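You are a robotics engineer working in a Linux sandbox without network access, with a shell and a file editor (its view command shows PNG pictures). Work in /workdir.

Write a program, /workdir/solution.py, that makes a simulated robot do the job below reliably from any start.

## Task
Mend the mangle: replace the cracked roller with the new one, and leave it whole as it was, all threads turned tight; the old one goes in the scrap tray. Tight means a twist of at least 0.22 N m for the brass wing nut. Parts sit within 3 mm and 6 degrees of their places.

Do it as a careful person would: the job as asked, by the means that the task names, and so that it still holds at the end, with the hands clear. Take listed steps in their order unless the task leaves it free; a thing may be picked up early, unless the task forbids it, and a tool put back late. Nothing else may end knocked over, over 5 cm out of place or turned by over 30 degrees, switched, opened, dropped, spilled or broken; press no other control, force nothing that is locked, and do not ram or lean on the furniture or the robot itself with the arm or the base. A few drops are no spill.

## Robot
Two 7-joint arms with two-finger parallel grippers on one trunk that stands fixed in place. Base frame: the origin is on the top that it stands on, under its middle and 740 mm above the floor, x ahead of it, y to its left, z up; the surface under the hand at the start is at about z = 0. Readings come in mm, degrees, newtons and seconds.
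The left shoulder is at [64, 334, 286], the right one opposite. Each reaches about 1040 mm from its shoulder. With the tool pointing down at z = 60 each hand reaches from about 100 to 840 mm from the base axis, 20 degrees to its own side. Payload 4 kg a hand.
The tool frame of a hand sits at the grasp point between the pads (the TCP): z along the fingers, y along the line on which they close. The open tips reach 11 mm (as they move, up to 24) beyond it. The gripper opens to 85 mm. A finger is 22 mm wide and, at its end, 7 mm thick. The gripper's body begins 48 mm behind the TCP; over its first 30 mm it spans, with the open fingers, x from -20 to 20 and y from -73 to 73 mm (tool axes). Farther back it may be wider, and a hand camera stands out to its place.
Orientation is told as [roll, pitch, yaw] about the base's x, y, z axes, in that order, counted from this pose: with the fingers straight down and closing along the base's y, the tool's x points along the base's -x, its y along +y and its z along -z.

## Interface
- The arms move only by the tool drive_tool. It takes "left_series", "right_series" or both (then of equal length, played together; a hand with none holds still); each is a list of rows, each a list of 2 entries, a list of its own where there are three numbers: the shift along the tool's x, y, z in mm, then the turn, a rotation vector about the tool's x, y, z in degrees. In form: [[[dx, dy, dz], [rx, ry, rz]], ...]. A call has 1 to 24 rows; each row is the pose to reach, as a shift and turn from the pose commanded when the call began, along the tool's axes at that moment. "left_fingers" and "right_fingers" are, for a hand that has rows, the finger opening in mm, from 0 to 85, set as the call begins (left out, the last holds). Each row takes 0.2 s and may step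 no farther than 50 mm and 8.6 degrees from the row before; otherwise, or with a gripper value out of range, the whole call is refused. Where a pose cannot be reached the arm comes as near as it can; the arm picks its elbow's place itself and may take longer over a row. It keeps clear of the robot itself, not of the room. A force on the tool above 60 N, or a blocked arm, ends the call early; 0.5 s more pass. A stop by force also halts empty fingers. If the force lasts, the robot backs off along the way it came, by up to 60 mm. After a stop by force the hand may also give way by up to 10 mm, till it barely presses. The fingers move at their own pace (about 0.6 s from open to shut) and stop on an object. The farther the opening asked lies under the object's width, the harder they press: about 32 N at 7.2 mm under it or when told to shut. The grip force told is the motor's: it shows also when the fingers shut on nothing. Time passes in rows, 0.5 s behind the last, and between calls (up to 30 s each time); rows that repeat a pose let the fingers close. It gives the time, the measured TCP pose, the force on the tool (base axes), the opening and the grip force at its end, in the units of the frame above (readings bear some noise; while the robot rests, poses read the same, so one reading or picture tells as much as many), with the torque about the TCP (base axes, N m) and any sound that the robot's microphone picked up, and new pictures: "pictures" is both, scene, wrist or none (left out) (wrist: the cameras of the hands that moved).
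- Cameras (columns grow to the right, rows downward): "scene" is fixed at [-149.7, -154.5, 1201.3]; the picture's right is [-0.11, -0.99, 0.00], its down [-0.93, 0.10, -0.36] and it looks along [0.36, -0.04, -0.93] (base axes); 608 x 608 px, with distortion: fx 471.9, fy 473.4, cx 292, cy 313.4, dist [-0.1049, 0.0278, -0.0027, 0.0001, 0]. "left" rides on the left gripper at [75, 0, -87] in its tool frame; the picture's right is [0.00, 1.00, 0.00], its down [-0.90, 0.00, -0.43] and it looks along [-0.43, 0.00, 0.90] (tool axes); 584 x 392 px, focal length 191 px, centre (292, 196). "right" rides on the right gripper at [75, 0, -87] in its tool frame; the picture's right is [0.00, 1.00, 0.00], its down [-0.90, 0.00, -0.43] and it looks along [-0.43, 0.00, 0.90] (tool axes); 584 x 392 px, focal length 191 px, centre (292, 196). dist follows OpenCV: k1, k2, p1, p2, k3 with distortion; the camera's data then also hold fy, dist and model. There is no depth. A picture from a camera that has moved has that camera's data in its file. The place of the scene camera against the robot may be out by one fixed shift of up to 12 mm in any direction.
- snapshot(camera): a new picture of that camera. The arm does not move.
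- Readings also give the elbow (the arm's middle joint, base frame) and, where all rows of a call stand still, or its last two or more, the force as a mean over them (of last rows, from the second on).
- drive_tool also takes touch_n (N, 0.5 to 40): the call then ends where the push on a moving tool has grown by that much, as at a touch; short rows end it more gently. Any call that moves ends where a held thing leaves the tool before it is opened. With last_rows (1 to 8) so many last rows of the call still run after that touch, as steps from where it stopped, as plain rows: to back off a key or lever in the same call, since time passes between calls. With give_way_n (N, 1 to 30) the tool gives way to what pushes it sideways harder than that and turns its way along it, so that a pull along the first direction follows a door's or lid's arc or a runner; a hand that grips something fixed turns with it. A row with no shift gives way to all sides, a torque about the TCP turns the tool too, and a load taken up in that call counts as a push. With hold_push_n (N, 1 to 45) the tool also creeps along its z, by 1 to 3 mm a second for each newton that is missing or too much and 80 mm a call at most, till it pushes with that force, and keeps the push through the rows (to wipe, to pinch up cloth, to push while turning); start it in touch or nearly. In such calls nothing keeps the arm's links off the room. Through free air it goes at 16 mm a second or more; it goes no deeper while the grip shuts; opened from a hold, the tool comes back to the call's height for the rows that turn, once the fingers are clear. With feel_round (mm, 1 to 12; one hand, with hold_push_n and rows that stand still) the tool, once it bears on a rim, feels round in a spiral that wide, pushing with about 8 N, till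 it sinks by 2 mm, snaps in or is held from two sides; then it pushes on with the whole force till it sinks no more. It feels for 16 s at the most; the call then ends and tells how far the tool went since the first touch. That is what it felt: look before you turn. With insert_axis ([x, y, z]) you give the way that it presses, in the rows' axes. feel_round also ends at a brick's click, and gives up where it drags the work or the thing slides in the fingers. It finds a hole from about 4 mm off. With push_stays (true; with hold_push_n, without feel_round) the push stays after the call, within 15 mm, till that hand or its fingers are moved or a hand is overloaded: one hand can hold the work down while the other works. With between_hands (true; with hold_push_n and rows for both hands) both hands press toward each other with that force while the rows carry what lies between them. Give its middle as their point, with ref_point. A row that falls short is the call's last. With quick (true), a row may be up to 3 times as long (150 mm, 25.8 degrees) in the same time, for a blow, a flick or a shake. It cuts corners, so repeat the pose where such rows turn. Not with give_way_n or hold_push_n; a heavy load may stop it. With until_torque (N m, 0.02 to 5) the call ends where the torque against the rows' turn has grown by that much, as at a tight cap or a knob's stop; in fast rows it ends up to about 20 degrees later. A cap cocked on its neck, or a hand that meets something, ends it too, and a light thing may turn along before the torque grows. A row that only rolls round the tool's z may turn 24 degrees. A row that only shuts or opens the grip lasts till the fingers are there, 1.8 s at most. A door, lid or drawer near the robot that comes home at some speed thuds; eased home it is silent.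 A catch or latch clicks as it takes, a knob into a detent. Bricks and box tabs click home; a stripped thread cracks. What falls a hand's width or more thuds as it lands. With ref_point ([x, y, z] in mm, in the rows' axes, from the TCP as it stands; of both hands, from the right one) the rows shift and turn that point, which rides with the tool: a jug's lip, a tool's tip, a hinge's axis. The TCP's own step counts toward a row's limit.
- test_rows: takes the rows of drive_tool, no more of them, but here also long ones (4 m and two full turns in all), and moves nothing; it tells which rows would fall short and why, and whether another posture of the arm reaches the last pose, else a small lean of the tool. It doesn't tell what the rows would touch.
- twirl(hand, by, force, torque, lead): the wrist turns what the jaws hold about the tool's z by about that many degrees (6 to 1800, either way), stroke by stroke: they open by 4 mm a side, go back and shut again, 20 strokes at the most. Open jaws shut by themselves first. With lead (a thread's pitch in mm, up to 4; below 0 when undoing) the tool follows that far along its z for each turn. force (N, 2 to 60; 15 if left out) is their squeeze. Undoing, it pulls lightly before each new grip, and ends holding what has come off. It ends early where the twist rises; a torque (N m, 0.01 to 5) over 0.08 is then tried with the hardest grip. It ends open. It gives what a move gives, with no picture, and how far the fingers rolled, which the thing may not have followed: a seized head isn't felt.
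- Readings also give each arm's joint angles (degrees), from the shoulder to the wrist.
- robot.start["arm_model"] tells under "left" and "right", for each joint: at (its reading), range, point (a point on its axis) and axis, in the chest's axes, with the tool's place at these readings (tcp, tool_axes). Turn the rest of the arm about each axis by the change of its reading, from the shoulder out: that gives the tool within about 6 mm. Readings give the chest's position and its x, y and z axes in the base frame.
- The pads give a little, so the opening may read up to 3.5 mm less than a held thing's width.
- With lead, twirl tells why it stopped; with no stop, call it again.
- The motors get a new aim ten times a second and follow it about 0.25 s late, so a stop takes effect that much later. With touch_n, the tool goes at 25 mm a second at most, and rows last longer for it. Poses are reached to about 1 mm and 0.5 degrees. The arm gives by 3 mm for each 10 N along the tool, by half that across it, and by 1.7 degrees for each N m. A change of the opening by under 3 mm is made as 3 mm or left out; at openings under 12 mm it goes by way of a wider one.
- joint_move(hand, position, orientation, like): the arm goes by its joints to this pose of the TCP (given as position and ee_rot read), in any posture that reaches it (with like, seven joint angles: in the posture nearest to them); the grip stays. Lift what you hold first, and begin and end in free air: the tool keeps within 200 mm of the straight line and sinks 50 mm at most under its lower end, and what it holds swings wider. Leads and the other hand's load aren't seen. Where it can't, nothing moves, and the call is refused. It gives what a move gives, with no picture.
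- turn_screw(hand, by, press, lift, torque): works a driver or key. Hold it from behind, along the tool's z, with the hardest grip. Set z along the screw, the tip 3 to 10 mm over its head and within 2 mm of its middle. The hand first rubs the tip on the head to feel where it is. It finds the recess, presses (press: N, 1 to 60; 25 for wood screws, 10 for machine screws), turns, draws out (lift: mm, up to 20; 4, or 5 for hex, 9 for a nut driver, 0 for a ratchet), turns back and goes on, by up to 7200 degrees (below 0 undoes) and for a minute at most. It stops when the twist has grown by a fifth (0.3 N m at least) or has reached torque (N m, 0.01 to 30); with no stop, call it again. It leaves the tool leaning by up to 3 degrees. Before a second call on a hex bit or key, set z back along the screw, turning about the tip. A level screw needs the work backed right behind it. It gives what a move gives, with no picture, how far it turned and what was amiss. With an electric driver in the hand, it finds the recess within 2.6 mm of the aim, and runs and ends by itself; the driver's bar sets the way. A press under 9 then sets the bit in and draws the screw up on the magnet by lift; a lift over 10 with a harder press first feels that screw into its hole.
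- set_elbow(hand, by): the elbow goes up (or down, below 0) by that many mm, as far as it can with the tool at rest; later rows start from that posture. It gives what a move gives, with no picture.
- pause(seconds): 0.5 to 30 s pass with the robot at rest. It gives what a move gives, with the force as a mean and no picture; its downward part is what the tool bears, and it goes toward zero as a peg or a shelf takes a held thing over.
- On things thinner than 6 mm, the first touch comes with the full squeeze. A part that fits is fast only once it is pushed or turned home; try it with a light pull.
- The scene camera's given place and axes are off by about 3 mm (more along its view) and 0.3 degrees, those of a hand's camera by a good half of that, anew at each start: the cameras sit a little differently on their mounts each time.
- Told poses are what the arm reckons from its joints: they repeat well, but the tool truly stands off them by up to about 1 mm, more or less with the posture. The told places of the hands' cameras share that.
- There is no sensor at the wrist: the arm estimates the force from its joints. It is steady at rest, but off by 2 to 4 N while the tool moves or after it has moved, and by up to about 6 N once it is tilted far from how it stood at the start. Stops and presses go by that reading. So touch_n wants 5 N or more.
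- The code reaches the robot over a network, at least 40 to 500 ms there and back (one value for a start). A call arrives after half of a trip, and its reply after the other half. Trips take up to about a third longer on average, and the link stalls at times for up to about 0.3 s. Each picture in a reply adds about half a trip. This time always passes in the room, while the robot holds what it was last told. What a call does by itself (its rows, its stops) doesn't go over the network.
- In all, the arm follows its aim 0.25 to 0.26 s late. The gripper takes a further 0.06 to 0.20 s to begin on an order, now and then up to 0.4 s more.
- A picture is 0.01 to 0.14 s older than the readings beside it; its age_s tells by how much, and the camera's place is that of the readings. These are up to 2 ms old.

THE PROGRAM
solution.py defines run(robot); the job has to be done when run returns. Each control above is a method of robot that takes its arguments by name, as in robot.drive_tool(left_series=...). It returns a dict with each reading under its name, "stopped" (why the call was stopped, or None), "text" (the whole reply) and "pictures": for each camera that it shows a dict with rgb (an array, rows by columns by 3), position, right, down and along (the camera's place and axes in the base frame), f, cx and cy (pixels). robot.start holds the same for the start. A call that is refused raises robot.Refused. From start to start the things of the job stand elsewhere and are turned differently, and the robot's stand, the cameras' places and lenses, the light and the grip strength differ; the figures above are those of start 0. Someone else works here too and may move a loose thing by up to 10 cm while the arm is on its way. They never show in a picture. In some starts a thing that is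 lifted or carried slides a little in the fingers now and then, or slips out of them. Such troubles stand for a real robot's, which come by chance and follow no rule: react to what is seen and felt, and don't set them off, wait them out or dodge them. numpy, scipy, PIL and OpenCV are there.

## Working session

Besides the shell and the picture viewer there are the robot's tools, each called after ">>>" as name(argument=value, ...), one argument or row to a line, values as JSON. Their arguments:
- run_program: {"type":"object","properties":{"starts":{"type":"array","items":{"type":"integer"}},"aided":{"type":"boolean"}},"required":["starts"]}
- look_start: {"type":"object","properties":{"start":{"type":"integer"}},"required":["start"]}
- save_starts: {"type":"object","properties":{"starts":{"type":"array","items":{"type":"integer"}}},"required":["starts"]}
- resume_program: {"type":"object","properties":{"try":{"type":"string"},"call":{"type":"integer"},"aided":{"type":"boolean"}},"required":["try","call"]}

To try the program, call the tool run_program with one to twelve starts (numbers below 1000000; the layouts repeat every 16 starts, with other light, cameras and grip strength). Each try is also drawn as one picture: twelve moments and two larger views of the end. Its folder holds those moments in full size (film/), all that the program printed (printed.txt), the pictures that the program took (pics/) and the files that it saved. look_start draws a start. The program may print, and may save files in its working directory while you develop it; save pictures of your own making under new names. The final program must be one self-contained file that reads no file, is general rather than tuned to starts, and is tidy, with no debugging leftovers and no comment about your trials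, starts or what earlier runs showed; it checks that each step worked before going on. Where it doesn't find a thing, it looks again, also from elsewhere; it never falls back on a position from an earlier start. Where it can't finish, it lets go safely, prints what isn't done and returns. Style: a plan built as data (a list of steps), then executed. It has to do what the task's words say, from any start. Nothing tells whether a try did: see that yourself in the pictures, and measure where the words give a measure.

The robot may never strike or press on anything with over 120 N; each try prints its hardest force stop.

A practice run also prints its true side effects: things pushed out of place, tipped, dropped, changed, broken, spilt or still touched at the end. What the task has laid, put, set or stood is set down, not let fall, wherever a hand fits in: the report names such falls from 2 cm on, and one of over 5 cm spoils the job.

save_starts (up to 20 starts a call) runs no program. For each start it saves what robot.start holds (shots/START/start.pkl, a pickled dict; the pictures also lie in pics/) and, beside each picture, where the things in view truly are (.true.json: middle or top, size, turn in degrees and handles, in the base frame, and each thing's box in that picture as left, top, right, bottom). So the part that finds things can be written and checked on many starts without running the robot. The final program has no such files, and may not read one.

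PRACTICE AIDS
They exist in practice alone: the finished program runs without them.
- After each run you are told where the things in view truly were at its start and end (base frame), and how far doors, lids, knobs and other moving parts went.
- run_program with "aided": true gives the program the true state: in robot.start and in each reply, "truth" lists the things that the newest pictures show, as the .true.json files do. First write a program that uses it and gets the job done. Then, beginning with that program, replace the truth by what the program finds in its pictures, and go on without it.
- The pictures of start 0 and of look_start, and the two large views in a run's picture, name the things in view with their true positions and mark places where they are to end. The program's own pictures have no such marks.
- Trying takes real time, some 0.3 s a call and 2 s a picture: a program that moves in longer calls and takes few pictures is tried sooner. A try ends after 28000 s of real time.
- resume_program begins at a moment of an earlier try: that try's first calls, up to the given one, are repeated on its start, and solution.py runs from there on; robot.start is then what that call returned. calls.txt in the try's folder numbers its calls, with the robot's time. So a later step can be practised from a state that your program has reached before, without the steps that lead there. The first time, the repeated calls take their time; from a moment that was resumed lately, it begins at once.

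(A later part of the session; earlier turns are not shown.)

```bash
cd /workdir && cat src/f_scene.py
```

```text
# ---------------------------------------------------------------- what is known of the bench

CELL = 10.0
LEDGES = (40, 126, 148, 194)
WHOLE_BENCH = np.array([300.0, 0.0, 0.0]), (400, 950)


class Scene:
    """The mangle, the loose things, the clutter, the bare parts of the bench and its edges."""

    def __init__(self, trunk):
        self.trunk = trunk
        ends = {"plain end": shift(STUD_X, 0, 0), "crank end": turn(Z, 180) @ shift(STUD_X, 0, 0)}
        things = [Thing("pressure bar", BARS, shift(0, 0, BAR_Z)), Thing("scrap tray", TRAYS), Thing("roller rest", RESTS),
                  Thing("cracked roller", OLD_ROLLERS, shift(0, 0, ROLLER_Z)),
                  Thing("new roller", NEW_ROLLERS, shift(0, 0, ROLLER_Z))]
        for name, kind, height in (("wing nut", NUTS, NUT_Z), ("spring", SPRINGS, SPRING_Z), ("block", BLOCKS, BLOCK_Z)):
            things += [Thing(f"{name}, {end}", kind, raised(stud, height)) for end, stud in ends.items()]
        self.things = {thing.name: thing for thing in things}
        self.frame = [Body(FRAME, HERE, "green"), Body(CROSS_BEAM, HERE, "green"), Body(LOWER_ROLLER, HERE, "white"),
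                      Body(CRANK, HERE, "black")] + [Body(STUD, stud) for stud in ends.values()]
        self.mangle, self.clutter, self.walls = None, [], np.zeros((0, 3))
        self.cells = grid(np.arange(-250, 950, CELL), np.arange(-1150, 1150, CELL), [0.0])[:, :, 0]
        self.top = self.bare = np.ones(self.cells.shape[:2], bool)

    def bodies(self, without=None):
        fixed = [body._replace(pose=self.mangle @ body.pose) for body in self.frame if self.mangle is not None]
        return fixed + self.clutter + [thing.at(thing.pose) for thing in self.things.values()
                                       if thing is not without and thing.pose is not None]

    def in_seat(self, part):
        seat = self.mangle @ part.seat
        length, degrees = apart(part.kind.like(part.pose, seat), seat)
        lean = angle(part.pose[:3, 2], Z) if part.kind is NUTS else degrees
        return length < (2.4 if part.kind.shape is ROLLER else 3.5) and lean < 7

    def stud_under(self, part, pose):
        """The stud that a nut in this pose sits on, if any."""
        for stud in self.bodies():
            offset = (pose - stud.pose)[:3, 3]
            if part.kind is NUTS and stud.shape is STUD and norm(offset[:2]) < 4 and offset[2] > BAR_Z and pose[2, 2] > 0.9:
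                return stud
        return None

    def ground(self, point, without):
        """The point below this one where something would come to rest."""
        return point - min(first_hit(self.bodies(without), point, -Z[None])[0], point[2]) * Z

    def find_mangle(self, views):
        parts = [thing for thing in self.things.values() if thing.seat is not None and thing.kind is not NEW_ROLLERS]
        whole = self.frame + [part.at(part.seat) for part in parts]
        places = search(outline_probes(155, 50, 25, 6), "green", views, [], *WHOLE_BENCH, 8, range(0, 180, 6), 3)
        fits = [fit(whole, place @ end, views, [], SLIDING, 15) for _, place in places for end in spun(Z, 180)]
        best = max(fits, key=lambda fitted: fitted.support, default=None)
        if best is None or best.support < CONVINCING:
            return False
        self.mangle = best.pose
        for part in parts:
            part.pose = self.mangle @ part.seat
        return True

    def mangle_by_studs(self, view):
        """Where the mangle is by the studs in a close picture."""
        studs = [body for body in self.frame if body.shape is STUD]
        fitted = fit(studs, self.mangle, [view], [body for body in self.bodies() if body.shape is not STUD], ACROSS, 2)
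        return fitted.pose if fitted.support > CONVINCING else self.mangle

    def find_leaflet(self, views):
        probes = apply(PAGE, outline_probes(170, 100, 85, 0)).round()
        places = search(probes, "printed", views, self.bodies(), *WHOLE_BENCH, 12, range(0, 360, 8), 3)
        fits = [fit([Body(LEAFLET, HERE, "white")], place, views, self.bodies(), SLIDING, 30)
                for score, place in places if score > max(0.3, 0.8 * places[0][0])]
        if fits:
            self.clutter.append(Body(LEAFLET_STAND, max(fits, key=lambda fitted: fitted.support).pose, "white"))

    def spots(self, thing, views, middle, reach, count):
        """The places, best first, where the pictures show a patch of a thing's size and colour."""
        kind, others = thing.kind, self.bodies(thing)
        areas = [(middle * [1, 1, 0], reach)]
        if kind.small:
            areas += [(self.mangle[:3, 3] + level * Z, (170, 170)) for level in LEDGES]
        found = []
        for centre, half in areas:
            cell = 3 if kind.small and max(half) < 350 else 5
            for score, spot in search(kind.probes, kind.colour, views, others, centre, half, cell, kind.search_yaws, count):
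                step = self.ground(spot[:3, 3] + 12 * Z, thing)[2] - centre[2]
                if abs(step) < 11:
                    found.append(Sighting(score, raised(spot, step)))
        return best_first(found)[:count]

    def candidates(self, thing, views, middle, reach, count):
        """The spots where a thing may be, best first, each with the likeliest ways for it to lie there."""
        found = [(score, recognise(thing.kind, spot, views, self.bodies(thing)))
                 for score, spot in self.spots(thing, views, middle, reach, count)]
        found.sort(key=lambda pair: -pair[0] - pair[1][0].quality)
        return [[sighting.pose for sighting in sightings] for _, sightings in found]

    def identify(self, thing, guess, views):
        """Find a thing in close pictures, where it is guessed to be or near there."""
        kind, others = thing.kind, self.bodies(thing)
        spins = spun(Z, 30, 180) if kind is NUTS else [HERE]
        best = best_of(sharpen(kind, guess @ spin, views, others) for spin in spins)
        if best.quality < PLAIN:
            seats = [] if thing.seat is None else [self.mangle @ thing.seat @ spin for spin in spins]
            nearby = self.candidates(thing, views, guess[:3, 3], (130, 130), 2)
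            other = best_of(sharpen(kind, pose, views, others) for pose in itertools.chain(seats, *nearby))
            if other.quality > best.quality + 0.05:
                best = other
        if best.quality >= CONVINCING:
            thing.pose = kind.like(best.pose, guess)
        return best.quality >= CONVINCING

    def vote(self, colour, views, without=None):
        """For each cell of the bench, the share of the views of it in which it has that colour."""
        points, agreed, asked = self.cells.reshape(-1, 3), 0.0, 0.02
        for view in views:
            weight = view.sees(points, self.bodies(without)) * unit(points - view.eye)[:, 2] ** 2
            agreed, asked = agreed + weight * view.shows(colour, points), asked + weight
        return (agreed / asked).reshape(self.bare.shape)

    def footprints(self, bodies):
        covered = np.zeros(self.bare.shape, np.uint8)
        for shape, pose, _ in bodies:
            corners = (apply(pose, shape.corners) - self.cells[0, 0])[:, 1::-1] / CELL
            cv2.fillConvexPoly(covered, cv2.convexHull(corners.round().astype(np.int32)), 1)
        return covered > 0

    def bench_edge(self, facing, views, covered):
        """The first long straight line on the bench top, going from the mangle along the x of `facing`."""
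        reaches = np.arange(280, 1000, 4.0)
        points = apply(facing, grid(reaches, np.arange(-300, 301, 20), [0.0])[:, :, 0])
        agreed, asked = 0.0, 3.0
        for view in views:
            shown = view.sees(points.reshape(-1, 3), self.bodies()).reshape(points.shape[:2])
            weight = (shown & ~self.lookup(covered, points)) * unit(points - view.eye)[..., 2] ** 2
            weight, tones = np.minimum(weight[4:], weight[:-4]), sample(view.tones, view.project(points)[0])
            agreed = agreed + (weight * ramp(contrast(tones[4:] - tones[:-4]), 0.04, 0.15)).sum(1)
            asked = asked + weight.sum(1)
        reach = reaches[3 + np.argmax(agreed / asked >= 0.8 * (agreed / asked).max())]
        return [*facing[:2, 0], -reach - facing[:2, 0] @ facing[:2, 3]]

    def map_bench(self, views):
        """Find the bench's edges, where it is bare, and what else stands on it."""
        covered = ndimage.binary_dilation(self.footprints(self.bodies() + self.trunk), iterations=4)
        edges = np.array([self.bench_edge(self.mangle @ side, views, covered) for side in spun(Z, 90)])
        self.walls = edges[edges[:, 0] > -0.7]
        self.top = (self.cells[..., :2] @ edges[:, :2].T + edges[:, 2]).max(-1) < -CELL
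        self.bare = self.top & (self.vote("bench", views) > 0.6)
        strange = ndimage.binary_opening((self.vote("gaudy", views) > 0.6) & self.top & ~covered, np.ones((3, 3)))
        lumps, count = ndimage.label(strange)
        for lump in range(1, count + 1):
            foot = self.cells[ndimage.binary_dilation(lumps == lump)]
            self.clutter.append(Body(Shape([np.vstack([foot, foot + 110 * Z])]), HERE, "yellow"))

    def room(self, without):
        """For each cell, how far it is from anything that is not bare bench; edges and tall things count as nearer."""
        bodies = self.bodies(without) + self.trunk
        tall = [body for body in bodies if apply(body.pose, body.shape.corners)[:, 2].max() > 60]
        return CELL * np.minimum(ndimage.distance_transform_edt(self.bare & ~self.footprints(bodies)),
                                 ndimage.distance_transform_edt(self.top & ~self.footprints(tall)) - 5)

    def lookup(self, values, points):
        index = np.round((points - self.cells[0, 0])[..., :2] / CELL).astype(int).clip(0, np.array(values.shape) - 1)
        return values[index[..., 0], index[..., 1]]

    def gap(self, bodies, obstacles, floor):
        """The least distance from the bodies to the obstacles, the floor and any wall along the bench's edges."""
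        points = np.vstack([apply(body.pose, body.shape.skin) for body in bodies])
        studs = np.vstack([apply(stud.pose, STUD.skin[::3]) for stud in obstacles if stud.shape is STUD])
        return min(distance(obstacles, points).min(), distance(bodies, studs).min(), points[:, 2].min() - floor,
                   -(points[:, :2] @ self.walls[:, :2].T + self.walls[:, 2]).max())
```

```bash
cd /workdir && cat src/g_grips.py
```

```text
# ---------------------------------------------------------------- choosing grips and ways

@dataclass
class Hold:
    """A part in a hand: its pose in the tool frame, and the opening of the fingers on it and round it."""
    arm: Arm
    part: Thing
    inside: np.ndarray
    width: int
    opening: int

    @property
    def firm(self):
        return abs(self.arm.opening - self.width) < 3.5

    def shut(self):
        self.arm.fingers(0)
        if not self.firm:
            raise Setback(f"the fingers shut to {self.arm.opening:.0f} mm, not {self.width} mm")

    def check(self):
        if not self.firm:
            raise Setback("it has slipped out of the fingers")


ROOMY, TIGHT = 12.0, 1.0
TRAVEL_FLOOR = 40.0
STROKE_END = 90.0


def cheapest(options, further):
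    """Nearly the best of some (cost, option) pairs; `further` completes an option and tells what that adds."""
    best, feasible = (np.inf, None), 0
    for cost, option in sorted(options, key=lambda pair: pair[0]):
        if cost >= best[0] - 0.1 * feasible:
            break
        extra, whole = further(option)
        feasible += np.isfinite(extra)
        if cost + extra < best[0]:
            best = cost + extra, whole
    return best


class Planner:
    """Works out how the hands can look at things, take them and carry them, without moving anything."""

    def __init__(self, rig, scene):
        self.rig, self.scene = rig, scene
        self.failures = []

    def gap(self, arm, pose, opening, hold=None, floor=TRAVEL_FLOOR, without=None):
        moving = [Body(hand(round(opening)), pose)] + ([hold.part.at(pose @ hold.inside)] if hold else [])
        other = self.rig.other(arm)
        robot = [Body(MAST, HERE), Body(ARM_ROOM, arm.foot), Body(ARM_BASE, other.foot), *other.parked]
        return self.scene.gap(moving, self.scene.bodies(hold.part if hold else without) + robot, floor)

    def effort(self, arm, pose):
        """The cost of a pose as such: the arm's strain, the hand's lean, and whether the like has failed before."""
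        failed = sum(who is arm and np.all(np.less(apart(pose, where), (25, 8))) for who, where in self.failures)
        return arm.strain(pose) + angle(pose[:3, 2], -Z) / 20 + 2 * failed

    def crowding(self, hold, pose):
        """The cost of the open hand's way down to a part and up again; on a stud it has to swing round, too."""
        arm, part = hold.arm, hold.part
        poses = [raised(pose, height) for height in (0, 12, 30, 55, 90, 130, 175, 225) if pose[2, 3] + height < 310]
        if self.scene.stud_under(part, pose @ hold.inside):
            radius, bearing, height, roll, *lean = arm.polar(pose)
            if norm(lean) > 5 or abs(roll) > STROKE_END + 15:
                return np.inf
            poses += [arm.from_polar(radius, bearing, height, share * STROKE_END) for share in (-1, -0.5, 0, 0.5, 1)]
        gap = np.inf
        for pose in poses:
            gap = min(gap, self.gap(arm, pose, hold.opening, floor=-ROOMY, without=part))
            if gap < TIGHT or np.isinf(arm.strain(pose)):
                return np.inf
        body = apply(poses[0], hand(hold.width).corners)
        return np.inf if body[:, 2].min() < 0.5 else 2 * ramp(gap, 7, TIGHT)

    def holds(self, part):
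        """Every way to close the fingers on a part where it lies, each with its cost."""
        kind = part.kind
        lying = kind.squared(part.pose)
        underside = apply(lying, kind.shape.corners)[:, 2].min()
        for grip, sign, tilt in itertools.product(kind.grips, (1, -1), range(-50, 51, 10)):
            across = sign * lying[:3, :3] @ grip.axis
            if abs(across[2]) > 0.45:
                continue
            tips = (from_axes(across, unit(across[2] * across - Z), apply(lying, grip.centre))
                    @ shift(grip.ahead, 0, 0) @ turn(Y, tilt))
            lowest = apply(tips, box((-11, 11), (-grip.width / 2 - 7, grip.width / 2 + 7), [0]))[:, 2].min()
            depth = min(grip.depths[1], (lowest - max(underside, 0) - TIGHT) / -tips[2, 2])
            if depth < grip.depths[0]:
                continue
            pose = tips @ shift(0, 0, depth - fingertip(grip.width))
            facing = lying if kind.round_about is None else lying @ turn(swing(Y, grip.axis))
            for arm in self.rig.arms:
                cost = grip.cost + self.effort(arm, pose)
                for spare, penalty in ((20, 0), (9, 0.8)):
                    yield cost + penalty, (Hold(arm, part, inverse(pose) @ facing, grip.width, grip.width + spare), pose)

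    def landing(self, hold, places):
        """The cost and the hand's pose for setting a held part down at the best of some places."""
        outside = inverse(hold.inside)
        options = [(cost + angle(pose[:3, 2], -Z) / 40, pose) for cost, place in places
                   if (pose := place @ outside)[2, 2] < -0.15]

        def further(pose):
            cost = self.effort(hold.arm, pose)
            if np.isfinite(cost) and self.scene.stud_under(hold.part, pose @ hold.inside):
                cost += abs(hold.arm.polar(pose)[3] - STROKE_END) / 20
            return (cost if np.isinf(cost) else cost + self.crowding(hold, pose)), pose

        return cheapest(options, further)

    def pick(self, part, places, busy):
        """The best hold, with the hand's pose, by which a part can be taken to one of the places."""
        def further(option):
            cost = self.crowding(*option)
            return (cost if np.isinf(cost) else cost + self.landing(option[0], places)[0]), option

        return cheapest([(cost + 0.4 * (option[0].arm is not busy), option) for cost, option in self.holds(part)], further)[1]

    def clear_above(self, arm, pose, opening, hold=None):
        """The lowest pose over this one from which all the way up is roomy."""
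        heights = np.arange(10, max(330 - pose[2, 3], 20), 6)[::-1]
        crowded = (height for height in heights if self.gap(arm, raised(pose, height), opening, hold) < ROOMY + 1)
        return raised(pose, next(crowded, 4) + 6)

    def way(self, arm, goal, opening, hold):
        """The three legs of the lowest clear way to a goal: up, across and down."""
        ends = arm.aim, goal
        needed = min(ROOMY, *[self.gap(arm, raised(end, 150), opening, hold) - 1 for end in ends])
        for height, bulge in itertools.product(np.arange(min(end[2, 3] for end in ends), 500, 20), (0, 120, -120)):
            up, over = [raised(end, max(height - end[2, 3], 0)) for end in ends]
            across = arm.arc(up, over, bulge)
            if (all(np.isfinite(arm.strain(pose, leeway=4)) for pose in across)
                    and all(self.gap(arm, pose, opening, hold) >= needed for pose in [up, *across])):
                return straight(arm.aim, up, TRAVEL_PACE / 2), across, straight(over, goal, TRAVEL_PACE / 2)
        raise Setback("there is no clear way")

    def viewpoints(self, thing, guess, busy):
        """The arm and two poses from which its camera looks down on a thing from close by."""
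        shape = thing.kind.shape
        middle = apply(guess, shape.centre)
        aside, far = 28 + shape.radius / 4, 110 + shape.radius * 0.6
        options = []
        for arm, yaw, ahead, extra in itertools.product(self.rig.arms, range(-180, 180, 30), (20, -5), (0, 40, 90, 150, 220)):
            level = shift(middle) @ turn(Z, heading(arm.aim[:, 1]) - 90 + yaw) @ FINGERS_DOWN
            poses = [level @ shift(-CAMERA_IN_TOOL + [ahead + 15 * side, aside * side, -far - extra]) for side in (-1, 1)]
            lengthwise = 0 if thing.kind.small else abs(level[:3, 0] @ guess[:3, 0])
            options.append((abs(yaw) / 180 + (extra - ahead) / 60 + 3 * lengthwise + (arm is not busy)
                            + max(self.effort(arm, pose) for pose in poses), (arm, poses)))

        def further(option):
            arm, poses = option
            eyes = [apply(pose, CAMERA_IN_TOOL) for pose in poses]
            blockers = [body for body in self.scene.bodies(thing) if body.shape is not STUD]
            hidden = sum(first_hit(blockers, eye, unit(middle - eye)[None])[0] < norm(middle - eye) - 30 for eye in eyes)
            roomy = all(self.gap(arm, raised(pose, up), arm.opening) > ROOMY + 3 for pose in poses for up in (0, 60, 120))
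            return (2 * hidden if roomy else np.inf), option

        return cheapest(options, further)[1]

    def parking(self, arm):
        """A high pose as far out to the arm's own side as the walls allow."""
        poses = [arm.from_polar(200, arm.outward * bearing, 450) for bearing in (70, 45, 20, 0)]
        return next((pose for pose in poses if self.gap(arm, pose, WIDE_OPEN) > 25), poses[-1])


# ---------------------------------------------------------------- places for a part

@dataclass
class Place:
    """Where a part is to go: the poses that will do, a last look before it lands, and the test afterwards."""
    scene: Scene
    part: Thing
    landed: bool = False

    def look_again(self, view):
        pass

    def slack(self):
        """How far above its expected height the part may come to rest."""
        return 15.0


class Seat(Place):
    correction = HERE

    def poses(self):
        seat = self.correction @ self.scene.mangle @ self.part.seat
        if self.part.kind is NUTS:
            return [(0, raised(seat, THREAD_START - NUT_Z) @ spin) for spin in spun(Z, 15)]
        return [(0, seat @ twin) for twin in ([HERE] if self.part.kind is BARS else self.part.kind.twins)]

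    def look_again(self, view):
        if self.part.kind.small:
            self.correction = self.scene.mangle_by_studs(view) @ inverse(self.scene.mangle)

    def slack(self):
        return 2.4 if self.part.kind is NUTS else 7.0

    def reached(self):
        """A nut may look seated and yet be loose, so it also has to have been screwed on to the end."""
        return self.scene.in_seat(self.part) and (self.landed or self.part.kind is not NUTS)


class Aside(Place):
    def poses(self):
        """Bare spots near the part's seat; the more upright it stands there, the better."""
        scene, kind = self.scene, self.part.kind
        room, spots = scene.room(self.part), scene.cells[::3, ::3].reshape(-1, 3)
        spots = spots[scene.lookup(room, spots) > 30]
        remote = norm((spots - (scene.mangle @ self.part.seat)[:3, 3])[:, :2]) / 300
        poses = []
        for rotation in combined(spun(Z, 30), kind.rests + kind.settling):
            lying = kind.lying(turn(Z, heading(scene.mangle[:, 0])) @ rotation)
            free = scene.lookup(room, spots[:, None] + apply(lying, kind.shape.skin[::12])).min(1)
            costs = remote + 2 * ramp(free, 50, 25) + np.where(free < 25, np.inf, angle(lying[:3, 2], Z) / 5)
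            poses += [(costs[at], shift(spots[at]) @ lying) for at in np.argsort(costs)[[0, 1, 3, 6, 10, 16, 25, 40, 60]]]
        least = min(cost for cost, _ in poses)
        return [(cost - least, pose) for cost, pose in poses]

    def reached(self):
        return apply(self.part.pose, self.part.kind.shape.corners)[:, 2].min() < 5


class ScrapTray(Place):
    def poses(self):
        tray = self.scene.things["scrap tray"].pose
        return [(0, raised(tray, 4) @ twin @ self.part.kind.lying(HERE)) for twin in spun(Z, 180)]

    def look_again(self, view):
        tray = self.scene.things["scrap tray"]
        if not self.scene.identify(tray, tray.pose, [view]):
            raise Setback("the scrap tray is no longer there")

    def reached(self):
        inside = apply(inverse(self.scene.things["scrap tray"].pose) @ self.part.pose, ROLLER.corners)
        return np.all(abs(inside) < [150, 50, 56])
```

```bash
cd /workdir && cat src/h_job.py
```

```text
# ---------------------------------------------------------------- turning a wing nut

TIGHT_TORQUE = 0.5  # N m; the reading is rough, so this is well above the 0.22 asked for
NUT_SWING_OPENING, NUT_GRIP_HEIGHT = 52, 26.4


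class Turning:
    """A hand that turns a nut on its stud, half a turn at a time, and so feels where the stud truly is."""

    def __init__(self, hold, nut):
        self.hold, self.arm, self.nut = hold, hold.arm, nut[:3, 3].copy()
        self.idle_torques = [self.torque]

    @property
    def torque(self):
        return self.arm.reading("ft_torque")[2]

    @property
    def roll(self):
        return self.arm.polar(self.arm.aim)[3]

    def stroke(self, degrees, step, **options):
        """Turn the nut and follow it along the thread; the answer is why the hand stopped, if it did."""
        arm = self.arm
        start, roll = arm.pose, self.roll
        step = step if angle(arm.aim[:3, 2], -Z) < 0.6 else min(step, 8)
        stopped = arm.twist(degrees, step, self.nut, Z * PITCH * degrees / 360, **options)
        motion, turned = arm.pose @ inverse(start), self.roll - roll
        if abs(turned) > 120:
            self.nut[:2] += np.linalg.solve(np.eye(2) - motion[:2, :2], (apply(motion, self.nut) - self.nut)[:2])
        self.nut[2] = np.clip(self.nut[2] + PITCH * turned / 360, NUT_Z, THREAD_START)
        return stopped

    def grip_again(self, degrees):
        """Open the fingers, turn the hand back, and shut them on the nut's boss."""
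        arm = self.arm
        arm.fingers(NUT_SWING_OPENING)
        self.idle_torques.append(self.torque)
        over = shift(self.nut + NUT_GRIP_HEIGHT * Z) @ turn(Z, heading(arm.aim[:, 1]) - 90 + degrees) @ FINGERS_DOWN
        if stopped := arm.twist(degrees, 23, arm.aim[:3, 3], (over - arm.aim)[:3, 3]):
            raise Setback(stopped)
        if apart(arm.aim, over)[1] > 0.4:
            arm.run(straight(arm.aim, over, NEAR_PACE))
        self.idle_torques.append(self.torque)
        self.hold.shut()

    def comes_off(self):
        arm, rest = self.arm, self.arm.aim
        arm.run([raised(rest, 5)] * 2)
        if arm.pose[2, 3] > rest[2, 3] + 3.2:
            return True
        arm.run([rest])
        return False

    def off(self):
        for _ in range(24):
            if stopped := self.stroke(max(STROKE_END - self.roll, 0), 20):
                raise Setback(stopped)
            if self.nut[2] > THREAD_START - PITCH and self.comes_off():
                return
            self.grip_again(-180)
        raise Setback("the nut does not come off")

    def tighten(self):
        """Go on in small steps, reading the twist at rest; the answer is whether the nut became tight."""
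        twists = [0.0]
        for _ in range(12):
            self.stroke(-3, 2)
            twists.append(self.torque - np.mean(self.idle_torques[-6:]))
            if np.mean(twists[-2:]) > TIGHT_TORQUE:
                return True
        return False

    def on(self):
        self.arm.run([raised(self.arm.aim, -0.7)])
        for _ in range(24):
            if self.roll < 10 - STROKE_END:
                self.grip_again(180)
            nearly_down = self.nut[2] < NUT_Z + 2
            if self.stroke(-min(self.roll + STROKE_END, 190), 8 if nearly_down else 20, until_torque=0.4) and self.tighten():
                if self.nut[2] > NUT_Z + 2:
                    raise Setback("the nut binds before it is down")
                return
        raise Setback("the nut does not become tight")


# ---------------------------------------------------------------- the skills

ATTEMPTS = 8
SURVEYS = [[(300, 0, 0), (200, 25, -20), (330, 50, 0)], [(200, -15, -20), (350, 25, 0), (280, 75, 0)]]


class Job:
    """The skills that the plan's steps call on."""

    def __init__(self, robot):
        self.rig = Rig(robot)
        self.scene = Scene(self.rig.trunk)
        self.planner = Planner(self.rig, self.scene)
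        self.arm = None
        self.hold = None

    # -- moving about

    def travel(self, arm, goal, opening=None):
        if self.arm is not arm:
            self.park()
        self.arm = arm
        up, across, down = self.planner.way(arm, goal, max(opening or 0, arm.opening), self.hold)
        for leg, fingers in ((up, None), (across, opening), (down, None)):
            if leg is across or apart(arm.aim, leg[-1])[0] > 1:
                arm.run(leg, fingers=fingers)

    def park(self):
        if self.arm:
            self.travel(self.arm, self.planner.parking(self.arm))
            self.arm.parked, self.arm = self.arm.bodies(), None

    # -- looking

    def find_eyes(self):
        for arm in self.rig.arms:
            arm.find_eye()

    def look_around(self, stations):
        """Pictures from high above the bench; a station is a radius, an inward bearing and a lean."""
        self.park()
        arms = sorted(self.rig.arms, key=lambda arm: arm.outward * arm.pose[1, 3])
        views = [arm.look() for arm in arms]
        for arm in arms:
            arm.swing_to(arm.from_polar(200, 0, 450))
        views.append(self.rig.overview())
        for arm in arms:
            for radius, bearing, lean in stations:
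                arm.swing_to(arm.from_polar(radius, -arm.outward * bearing, 380, lean_y=lean))
                views.append(arm.look())
            arm.swing_to(arm.from_polar(200, 0, 450))
            arm.parked = arm.bodies()
        return views

    def park_both(self):
        for self.arm in self.rig.arms:
            self.park()

    def survey(self):
        scene, views = self.scene, []
        for stations in SURVEYS:
            views += self.look_around(stations)
            if scene.find_mangle(views):
                break
        else:
            raise Setback("the mangle is nowhere to be seen")
        scene.find_leaflet(views)
        for thing in map(scene.things.get, ("scrap tray", "new roller", "roller rest", "new roller")):
            thing.pose = next((poses[0] for poses in scene.candidates(thing, views, *WHOLE_BENCH, 4)), None)
        scene.map_bench(views)
        self.park_both()

    def guesses(self, thing):
        """Where to look for a thing: where it was, then round about there, then all over the bench."""
        if thing.pose is not None:
            last, views = thing.pose, []
            yield last
            for side in spun(Z, 90):
                point = apply(shift(*last[:2, 3], 0) @ turn(Z, 45) @ side, [140, 0, 200])
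                views += self.inspect(thing, shift(point), count=1)
            yield from (poses[0] for poses in self.scene.candidates(thing, views, last[:3, 3], (300, 300), 3))
        for stations in SURVEYS:
            views = self.look_around(stations)
            self.park_both()
            yield from (poses[0] for poses in self.scene.candidates(thing, views, *WHOLE_BENCH, 5))

    def inspect(self, thing, guess, count=2):
        arm, poses = self.planner.viewpoints(thing, guess, self.arm) or (None, [])
        views = []
        for pose in poses[:count]:
            self.travel(arm, pose)
            views.append(arm.look())
        return views

    def locate(self, name):
        thing = self.scene.things[name]
        for guess in self.guesses(thing):
            views = self.inspect(thing, guess)
            if views and self.scene.identify(thing, guess, views):
                return
        raise Lost(f"the {name} is nowhere to be seen")

    # -- taking and setting down

    def withdraw(self, hold):
        """Open the fingers and go straight up."""
        arm, self.hold = hold.arm, None
        arm.fingers(max(hold.opening, arm.opening + 4))
        arm.rise((self.planner.clear_above(arm, arm.aim, arm.opening) - arm.aim)[2, 3], 2 * NEAR_PACE)

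    def take(self, hold, pose):
        arm, part = hold.arm, hold.part
        self.travel(arm, self.planner.clear_above(arm, pose, hold.opening), hold.opening)
        try:
            arm.run(straight(arm.aim, pose, NEAR_PACE), touch_n=10)
            hold.shut()
            if stud := self.scene.stud_under(part, part.pose):
                turning = Turning(hold, part.pose)
                turning.off()
                self.scene.mangle = shift(*0.7 * (turning.nut[:2] - stud.pose[:2, 3]), 0) @ self.scene.mangle
            arm.run(straight(arm.aim, self.planner.clear_above(arm, arm.aim, hold.width, hold), NEAR_PACE), touch_n=25)
        except Setback:
            self.planner.failures.append((arm, pose))
            if hold.firm:
                arm.rise((pose - arm.aim)[2, 3], 2 * TOUCH_PACE, touch_n=8)
            self.withdraw(hold)
            raise
        self.hold = hold

    def check_hold(self, view):
        """See how the part sits in the fingers; it counts as having slid only if that fits plainly better."""
        hold, part = self.hold, self.hold.part
        kind, others, tool = part.kind, self.scene.bodies(part), hold.arm.pose
        hold.check()
        steady = sight(kind, tool @ hold.inside, [view], others, LEVEL, 3, tool)
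        pads = tool @ shift(0, 0, 12)
        slid = best_of(sight(kind, raised(pads, -drop) @ turn(Y, pitch) @ inverse(pads) @ steady.pose,
                             [view], others, BETWEEN_PADS, 4, tool)
                       for drop in (0, 6) for pitch in (0, 10, -10, 22, -22))
        part.pose = (slid if slid.quality > max(steady.quality + 0.1, CONVINCING) else steady).pose
        hold.inside = inverse(tool) @ part.pose

    def hover(self, place):
        """Carry the part to just above its place; the answer is the hand's pose for when it has landed."""
        hold = self.hold
        pose = self.planner.landing(hold, place.poses())[1]
        if pose is None:
            raise Setback("it cannot be set down from this grip")
        self.travel(hold.arm, self.planner.clear_above(hold.arm, pose, hold.width, hold))
        return pose

    def lower(self, pose):
        """Go down till something is touched, slowest where that is likely; the answer is how far too high."""
        arm = self.hold.arm
        for height, pace in ((max((arm.aim - pose)[2, 3] - 28, 8), TOUCH_PACE), (8, NEAR_PACE), (-18, TOUCH_PACE)):
            if (arm.aim - pose)[2, 3] > height + 1 and arm.rise(height - (arm.aim - pose)[2, 3], pace, touch_n=7):
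                break
        self.hold.check()
        return (arm.pose - pose)[2, 3]

    def put(self, place):
        hold, arm, part = self.hold, self.hold.arm, self.hold.part
        self.hover(place)
        view = arm.look()
        self.check_hold(view)
        place.look_again(view)
        pose = self.hover(place)
        high = self.lower(pose)
        if high > place.slack() and isinstance(place, Seat):
            arm.feel_round()
            high = self.lower(pose)
        if high > place.slack():
            self.planner.failures.append((arm, pose))
            arm.rise(20, NEAR_PACE)
            raise Setback(f"it came to rest {high:.0f} mm too high")
        part.pose = pose @ hold.inside
        try:
            if self.scene.stud_under(part, part.pose):
                Turning(hold, raised(arm.pose, -high) @ hold.inside).on()
                part.pose = self.scene.mangle @ part.seat
        finally:
            self.withdraw(hold)
        place.landed = True

    def let_go(self):
        """After a setback: set down what is still held, and guess where a part went that is not."""
        for _ in range(3):
            if self.hold and self.hold.firm:
                with contextlib.suppress(Setback):
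                    self.put(Aside(self.scene, self.hold.part))
        if hold := self.hold:
            if hold.firm:
                hold.arm.rise(-hold.arm.aim[2, 3], NEAR_PACE, touch_n=8)
            held = hold.arm.pose @ hold.inside
            below = self.scene.ground(held[:3, 3], hold.part)
            hold.part.pose = shift(below) @ turn(Z, heading(held[:, 0])) @ hold.part.kind.lying(HERE)
            self.withdraw(hold)

    def bring(self, name, kind_of_place):
        """Bring a part to its place, by way of the bench if no grip leads there, and see that it is there."""
        part = self.scene.things[name]
        place = kind_of_place(self.scene, part)
        for _ in range(ATTEMPTS):
            try:
                self.locate(name)
                if place.reached():
                    return
                place.landed = False
                for stop in (place, Aside(self.scene, part)):
                    if choice := self.planner.pick(part, stop.poses(), self.arm):
                        self.take(*choice)
                        self.put(stop)
                        break
                else:
                    raise Setback("no grip reaches it")
            except Setback as setback:
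                print(f"Trying again with the {name}: {setback}")
                self.let_go()
        raise Setback(f"the {name} could not be brought to its place")


# ---------------------------------------------------------------- the plan

Step = namedtuple("Step", "words skill arguments", defaults=[()])

STACK = ["wing nut, plain end", "wing nut, crank end", "pressure bar",
         "spring, plain end", "spring, crank end", "block, plain end", "block, crank end"]
PLAN = [
    Step("find how the hands' cameras sit", Job.find_eyes),
    Step("survey the bench", Job.survey),
    Step("find the new roller", Job.locate, ["new roller"]),
    *[Step(f"take off the {name}", Job.bring, [name, Aside]) for name in STACK],
    Step("find the scrap tray", Job.locate, ["scrap tray"]),
    Step("lay the cracked roller in the scrap tray", Job.bring, ["cracked roller", ScrapTray]),
    Step("fit the new roller", Job.bring, ["new roller", Seat]),
    *[Step(f"refit the {name}", Job.bring, [name, Seat]) for name in reversed(STACK)],
    Step("see that the cracked roller is still in the scrap tray", Job.bring, ["cracked roller", ScrapTray]),
    Step("take the hands clear", Job.park),
]


def run(robot):
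    job = Job(robot)
    for done, step in enumerate(PLAN):
        try:
            step.skill(job, *step.arguments)
        except (Setback, Lost) as reason:
            print(f"Stopped: {reason}. Not done:", "; ".join(step.words for step in PLAN[done:]))
            with contextlib.suppress(Setback):
                job.let_go()
                job.park()
            return
    print("The mangle is mended.")
```

```bash
cd /workdir; cat dev/build.py dev/hook.py dev/spy.py dev/ed.py dev/ev.sh dev/mock.py dev/lib.py; ls runs
```

```text
import glob,sys
s=''.join(open(f).read() for f in sorted(glob.glob('/workdir/src/*.py'))).rstrip()+'\n'
for f in sys.argv[1:]: s+='\n\n'+open('/workdir/dev/'+f+'.py').read()
compile(s,'solution.py','exec'); open('/workdir/solution.py','w').write(s); print(s.count('\n'),'lines')
# ---- development hooks (not part of the final program)
import pickle as _pk, time as _tm, sys as _sys
np.set_printoptions(precision=1, suppress=True, linewidth=220)
_LOG = open('log.txt', 'w', buffering=1); _N = {'call': 0, 'pic': 0}
def log(*a): print(*a, file=_LOG)
def ps(T): return f"{T[:3,3]} yaw {heading(T[:3,0]):.1f} tilt {angle(T[:3,2],Z):.1f}"
def _who():
    f = _sys._getframe(2); L = []
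    while f and len(L) < 3:
        if f.f_code.co_name not in ('drive', 'follow', 'run', 'move', '<listcomp>', '<genexpr>', 'wrapped'): L.append(f.f_code.co_name)
        f = f.f_back
    return '<'.join(L)
_call = Rig.call
def _logged(self, control, **k):
    r = _call(self, control, **k); _N['call'] += 1; _N['rig'] = self
    side = k.get('hand') or k.get('camera') or ('left' if 'left_series' in k else 'right')
    if control == 'snapshot':
        _N['pic'] += 1
        p = dict(r['pictures'][side]); p['truth'] = r.get('truth'); _N['truth'] = r.get('truth')
        p['rgb'] = cv2.imencode('.png', np.asarray(p['rgb'], np.uint8))[1]
        p['readings'] = {a: b for a, b in self.readings.items() if a not in ('pictures', 'truth', 'text')}; p['side'] = side
        p['eyes'] = {a.side: a.eye for a in self.arms}
        if 'state' in _N: p['state'] = _N['state']()
        _pk.dump(p, open(f"v{_N['pic']:03d}.pkl", 'wb')); log(f"  #{_N['call']} PIC v{_N['pic']:03d} {side} {_who()}")
    elif control == 'test_rows': log(f"  #{_N['call']} test {side} {_who()}", r['text'][:400].replace('\n', ' | '))
    else:
        g = lambda n: r[f'{side}_{n}']
        snd = [l for l in r['text'].split('\n') if not l.startswith(('left', 'right', 'chest', 'clock')) and l.strip()]
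        log(f"  #{_N['call']} {control[:5]} {side[0]} {_who()} n{len(k.get(side+'_series',[]))} t{r['clock']} p{g('position')} r{g('ee_rot')} F{g('wrist_force')} Tz{g('ft_torque')[2]} w{g('grip_width')} g{g('grasp_force')} q{[round(a) for a in g('joint angles')]} ez{g('elbow')[2]:.0f}".replace(', ', ','), ' | '.join(snd)[:170])
    return r
Rig.call = _logged
def _wrap(cls, name, after=None, before=None):
    f = getattr(cls, name)
    def wrapped(*a, **k):
        c = before(*a, **k) if before else None
        try: r = f(*a, **k)
        except Exception as e:
            if name in ('take', 'put', 'locate'): log(f'!! {name}: {type(e).__name__} {e}')
            raise
        if after: after(r, c, *a, **k)
        return r
    setattr(cls, name, wrapped)
def _true(thing):
    key = {'new roller': 'new roller', 'cracked roller': 'cracked', 'scrap tray': 'scrap', 'roller rest': 'rest'}.get(thing.name, thing.name.split(',')[0])
    c = apply(thing.pose, thing.kind.shape.centre)
    L = [t for t in _N.get('truth') or [] if key in t['name'] and 'goal' not in t['name']]
    if not L: return ''
    t = min(L, key=lambda t: norm(t.get('centre', t.get('top')) - c))
    return f"TRUE err {c - t.get('centre', t.get('top'))} yaw {t.get('yaw')} tilt {t.get('tilt')}"
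_Q = []
_sharpen = sharpen
def sharpen(*a):
    r = _sharpen(*a); _Q.append(round(float(r.quality), 2)); return r
_S = []
_sight = sight
def sight(*a):
    r = _sight(*a); _S.append(round(float(r.quality), 2)); return r
_wrap(Scene, 'identify', lambda r, c, s, t, g, v: log(f'ID {t.name} {r} q{_Q[0]} max{max(_Q)} n{len(_Q)} {ps(t.pose)} {_true(t)}'), lambda *a: _Q.clear())
_wrap(Scene, 'mangle_by_studs', lambda r, c, s, *a: log(f'STUDS {(r - s.mangle)[:2, 3]}'))
_wrap(Turning, 'off', lambda r, c, t: log(f'OFF {t.nut} strokes {len(t.idle_torques) // 2 + 1}'))
_wrap(Turning, 'tighten', lambda r, c, t: log(f'TIGHT {r} {t.nut} T{t.torque} idle{np.mean(t.idle_torques[-6:]):.2f} w{t.arm.opening} strokes {len(t.idle_torques) // 2 + 1}'))
_wrap(Job, 'check_hold', lambda r, c, j, v: log(f'HOLD q{_S[0]} slid{max(_S[1:])} d{(j.hold.inside - c)[:3, 3]} r{rotation_vector(j.hold.inside @ inverse(c))} {_true(j.hold.part)}'), lambda j, v: (_S.clear(), j.hold.inside)[1])
_wrap(Job, 'lower', lambda r, c, j, p: log(f'LOWER {j.hold.part.name} high {r:.1f} off {(j.hold.arm.pose - p)[:2, 3]}'))
_wrap(Job, 'take', None, lambda j, h, p: log(f'TAKE {h.part.name} {h.arm.side} w{h.width} {p[:3, 3]} polar {h.arm.polar(p)} #{_N["call"]}'))
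_wrap(Job, 'put', None, lambda j, p: log(f'PUT {p.part.name} {type(p).__name__} #{_N["call"]}'))
_wrap(Job, 'locate')
def _state(j):
    S = j.scene
    return dict(mangle=S.mangle, poses={n: t.pose for n, t in S.things.items()}, hold=j.hold and (j.hold.arm.side, j.hold.part.name, j.hold.inside, j.hold.width, j.hold.opening))
def _full(j):
    S = j.scene
    return dict(_state(j), clutter=[(None if b.shape is LEAFLET_STAND else b.shape.corners, b.pose, b.colour) for b in S.clutter], walls=S.walls, bare=S.bare, top=S.top,
                eyes=[a.eye for a in j.rig.arms], parked=[[b.pose for b in a.parked] for a in j.rig.arms], arm=j.arm and j.arm.side, call=_N['call'])
def _restore(j, d):
    S = j.scene; S.mangle, S.walls, S.bare, S.top = d['mangle'], d['walls'], d['bare'], d['top']
    for n, p in d['poses'].items(): S.things[n].pose = p
    S.clutter = [Body(LEAFLET_STAND if c is None else Shape([c]), p, col) for c, p, col in d['clutter']]
    for a, e, P in zip(j.rig.arms, d['eyes'], d['parked']):
        a.eye = e; a.parked = [b._replace(pose=p) for b, p in zip(a.parked, P)]
        if a.side == d['arm']: j.arm = a
    _N['call'] = d['call']
def _logged_step(i, step):
    def skill(j, *a):
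        _N['state'] = lambda: _state(j)
        log(f"STEP {i} {step.words} #{_N['call']} t{j.rig.readings['clock']} cpu{_tm.process_time():.0f}")
        _pk.dump(_full(j), open(f'step{i}.pkl', 'wb'))
        return getattr(Job, step.skill.__name__)(j, *a)
    return step._replace(skill=skill)
PLAN = [_logged_step(i, s) for i, s in enumerate(PLAN)]
_run = run
def run(robot):
    try: _run(robot)
    except Exception:
        import traceback; log('!! CRASH', traceback.format_exc()); print('CRASH, see log')
def sub(f,a,b):
    f='/workdir/'+f; s=open(f).read(); assert s.count(a)==1,(f,a,s.count(a)); open(f,'w').write(s.replace(a,b))
def cut(f,a,b,new=''):
    f='/workdir/'+f; s=open(f).read(); assert s.count(a)==1,(f,a,s.count(a)); i=s.index(a); j=s.index(b,i); open(f,'w').write(s[:i]+new+s[j:])
#!/bin/bash
# ev.sh RUN FIRSTSTEP [LASTSTEP]: the event lines of some steps
awk "/^STEP $2 /{f=1} /^STEP $((${3:-$2}+1)) /{f=0} f" /workdir/runs/$1/log.txt | grep -v "^  #" | sed -E 's/ +/ /g; s/\[ /[/g; s/ \]/]/g; s/True //; s/TRUE //; s/, (p|c)[a-z]+ end/ \1/; s/Setback //; s/; the commanded.*//' | cut -c1-140
"""python dev/mock.py LAYOUT [slip chance]: runs solution.py's logic on a kinematic stand-in with perfect vision."""
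import sys,os,pickle,random
os.environ['OPENBLAS_NUM_THREADS']='1'
s=int(sys.argv[1]); slip=float(sys.argv[2]) if len(sys.argv)>2 else 0
os.makedirs(f'/tmp/mock{s}',exist_ok=True); os.chdir(f'/tmp/mock{s}'); random.seed(s)
exec(compile(open('/workdir/solution.py').read(),'/workdir/solution.py','exec'))
P=pickle.load(open(f'/workdir/runs/011_start{s}/v001.pkl','rb')); P['rgb']=cv2.imdecode(P['rgb'],1)
def fit(b,pose,*a): return Fit(pose,.7)
def _sight(k,pose,*a): return Sighting(.7,pose)
if '_S' not in globals(): sight=_sight
D=pickle.load(open(f'/tmp/scene{s}.pkl','rb'))
def fm(S,v):
    S.mangle=D[0]
    for n,p in D[1].items(): S.things[n].pose=p
    return True
def mb(S,v): S.clutter=[Body(LEAFLET_STAND if c is None else Shape([c]),p) for c,p in D[2]]; S.walls,S.bare,S.top=D[3:]
Scene.find_mangle=fm; Scene.map_bench=mb; Scene.find_leaflet=lambda *a:0; Scene.candidates=lambda S,t,*a:[[t.pose]]
def up(name):
    f=sys._getframe()
    while f:
        if f.f_code.co_name==name: return f.f_locals
        f=f.f_back
class R:
    class Refused(Exception): pass
    start=P['readings']; rd=dict(start); n=0
    def snapshot(s,camera): return {'pictures':{camera:P}}
    def drive_tool(s,**k):
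        side='left' if 'left_series' in k else 'right'; rd=s.rd; s.n+=1
        T=shift(rd[side+'_position']); T[:3,:3]=Rotation.from_euler('xyz',rd[side+'_ee_rot'],degrees=True).as_matrix(); T=T0=T@FINGERS_DOWN; stop=None
        rows=k[side+'_series']; assert 1<=len(rows)<=24,len(rows)
        for d,r in rows:
            N=T0@shift(d)@turn(r); l,a=apart(T,N); assert l<=50 and a<=(24 if norm(np.array(r[:2]))<1e-6 else 8.6),(l,a); T=N; rd['clock']=round(rd['clock']+max(.2,l/25*('touch_n' in k)),1)
            if (L:=up('lower')) and T[2,3]<L['pose'][2,3]: stop='touch'; break
        rd['clock']+=.7; tq=0
        if (L:=up('on')) and L['self'].nut[2]<=NUT_Z+.01: tq=.6*bool(up('tighten')); stop='torque' if 'until_torque' in k else None
        if side+'_fingers' in k: rd[side+'_grip_width']=k[side+'_fingers'] or (up('shut')['self'].width if up('shut') else 0)
        elif (up('hover') or up('take')) and not up('off') and random.random()<slip: rd[side+'_grip_width']=0; stop='left the tool'
        rd[side+'_position']=T[:3,3].round(1).tolist(); rd[side+'_ee_rot']=Rotation.from_matrix((T@FINGERS_DOWN)[:3,:3]).as_euler('xyz',degrees=True).round(1).tolist()
        a=[a for a in up('drive')['self'].rig.arms if a.side==side][0]; rd[side+'_elbow']=a.elbow(T).tolist(); rd[side+'_joint angles']=[0]*6+[a.roll_sign*a.polar(T)[3]]
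        rd[side+'_ft_torque']=[0,0,tq]
        return dict(rd,stopped=stop,text='')
r=R(); run(r); print(r.n,'calls',round(r.rd['clock']),'s')
import glob,pickle,sys,os,time
os.environ['OMP_NUM_THREADS']='1'; os.environ['OPENBLAS_NUM_THREADS']='1'
sys.path.insert(0,'/workdir/dev')
for _f in sorted(glob.glob('/workdir/src/*.py')): exec(compile(open(_f).read(),_f,'exec'))
from mont import mont
np.set_printoptions(precision=2,suppress=True,linewidth=200)
def lv(f,err=None):
    p=pickle.load(open(f if f.startswith('/') else '/workdir/runs/'+f+'.pkl','rb'))
    rb=[];T=None
    if 'tcp' in p:
        T=shift(p['tcp']); T[:3,:3]=p['R']; rb=[Body(hand(round(p['w'])),T)]
    v=View(p,rb,p['position']); v.eye=v.eye+(0.0 if err is None else T[:3,:3]@err); v.tool=T; v.w=p.get('w'); v.truth=p.get('truth'); return v
def overlay(v,bodies,others=(),s=3,crop=None,robot=True,g=0.8):
    im=cv2.resize((255*(v.rgb/255.)**g).astype(np.uint8),None,fx=s,fy=s,interpolation=cv2.INTER_CUBIC)
    rb=v.robot_bodies
    if not robot: v.robot_bodies=[]
    _,px,_,out=visible_edges(v,list(bodies),list(others)); v.robot_bodies=rb
    for p,o in zip(px,out): cv2.circle(im,tuple(int(round(a*16)) for a in (p+0.5)*s-0.5),18,(255,0,255) if o else (0,255,255),-1,cv2.LINE_AA,4)
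    if isinstance(crop,int):
        c=np.clip(np.round((px.min(0)+px.max(0))/2 if len(px) else v.middle).astype(int),crop,np.array(v.rgb.shape[1::-1])-crop); crop=(c[0]-crop,c[1]-crop,c[0]+crop,c[1]+crop)
    if crop: im=im[int(crop[1]*s):int(crop[3]*s),int(crop[0]*s):int(crop[2]*s)]
    return im
def ps(T): return f"{T[:3,3]} yaw {heading(T[:3,0]):.1f} tilt {angle(T[:3,2],Z):.1f}"
class FakeRobot:
    def __init__(s,rd): s.start=rd
_EYES={}
def _raw(f):
    p=pickle.load(open(f if f.startswith('/') else '/workdir/runs/'+f+'.pkl','rb')); p['rgb']=cv2.imdecode(p['rgb'],1); return p
def eyes(run):
    if run not in _EYES:
        _EYES[run]={}
        for i in (1,2):
            p=_raw(f'{run}/v00{i}'); rig=Rig(FakeRobot(p['readings'])); rig.picture=lambda c:p
            a=[a for a in rig.arms if a.side==p['side']][0]; a.fingers=lambda o:0; a.find_eye(); _EYES[run][a.side]=a.eye
    return _EYES[run]
def ld(f):
    p=_raw(f); rig=Rig(FakeRobot(p['readings'])); T=None; e=p['position']
    for a in rig.arms:
        a.eye=(p.get('eyes') or eyes(f.rsplit('/',1)[0]))[a.side]
        if a.side==p['side']: T=a.pose; e=apply(T,a.eye)
    v=View(p,rig.bodies(),e); v.tool=T; v.truth=p.get('truth'); v.rig=rig; v.side=p['side']; v.state=p.get('state'); return v
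def scene_of(v):
    S=Scene(v.rig.trunk); S.mangle=v.state['mangle']
    for n,p in v.state['poses'].items(): S.things[n].pose=p
    return S
def true_of(v,thing):
    key={'cracked roller':'cracked','scrap tray':'scrap','roller rest':'rest'}.get(thing.name,thing.name.split(',')[0])
    c=apply(thing.pose,thing.kind.shape.centre); L=[t for t in v.truth or [] if key in t['name'] and 'goal' not in t['name']]
    if not L: return ''
    t=min(L,key=lambda t:norm(t.get('centre',t.get('top'))-c))
    return f"err {c-t.get('centre',t.get('top'))} yaw {t.get('yaw')} tilt {t.get('tilt')}"
002_start0
003_start4
004_start4
005_start4
006_start4
007_start4
008_start4
009_start4
010_start0
010_start10
010_start13
010_start14
010_start20
010_start6
011_start0
011_start1
011_start11
011_start14
011_start15
011_start2
011_start3
011_start4
011_start5
011_start7
011_start8
011_start9
012_start4
013_start0
013_start1
013_start11
013_start14
013_start15
013_start2
013_start3
013_start5
013_start6
013_start7
013_start8
013_start9
014_start0
014_start1
014_start11
014_start14
014_start15
014_start2
014_start3
014_start5
014_start6
014_start7
014_start8
014_start9
```

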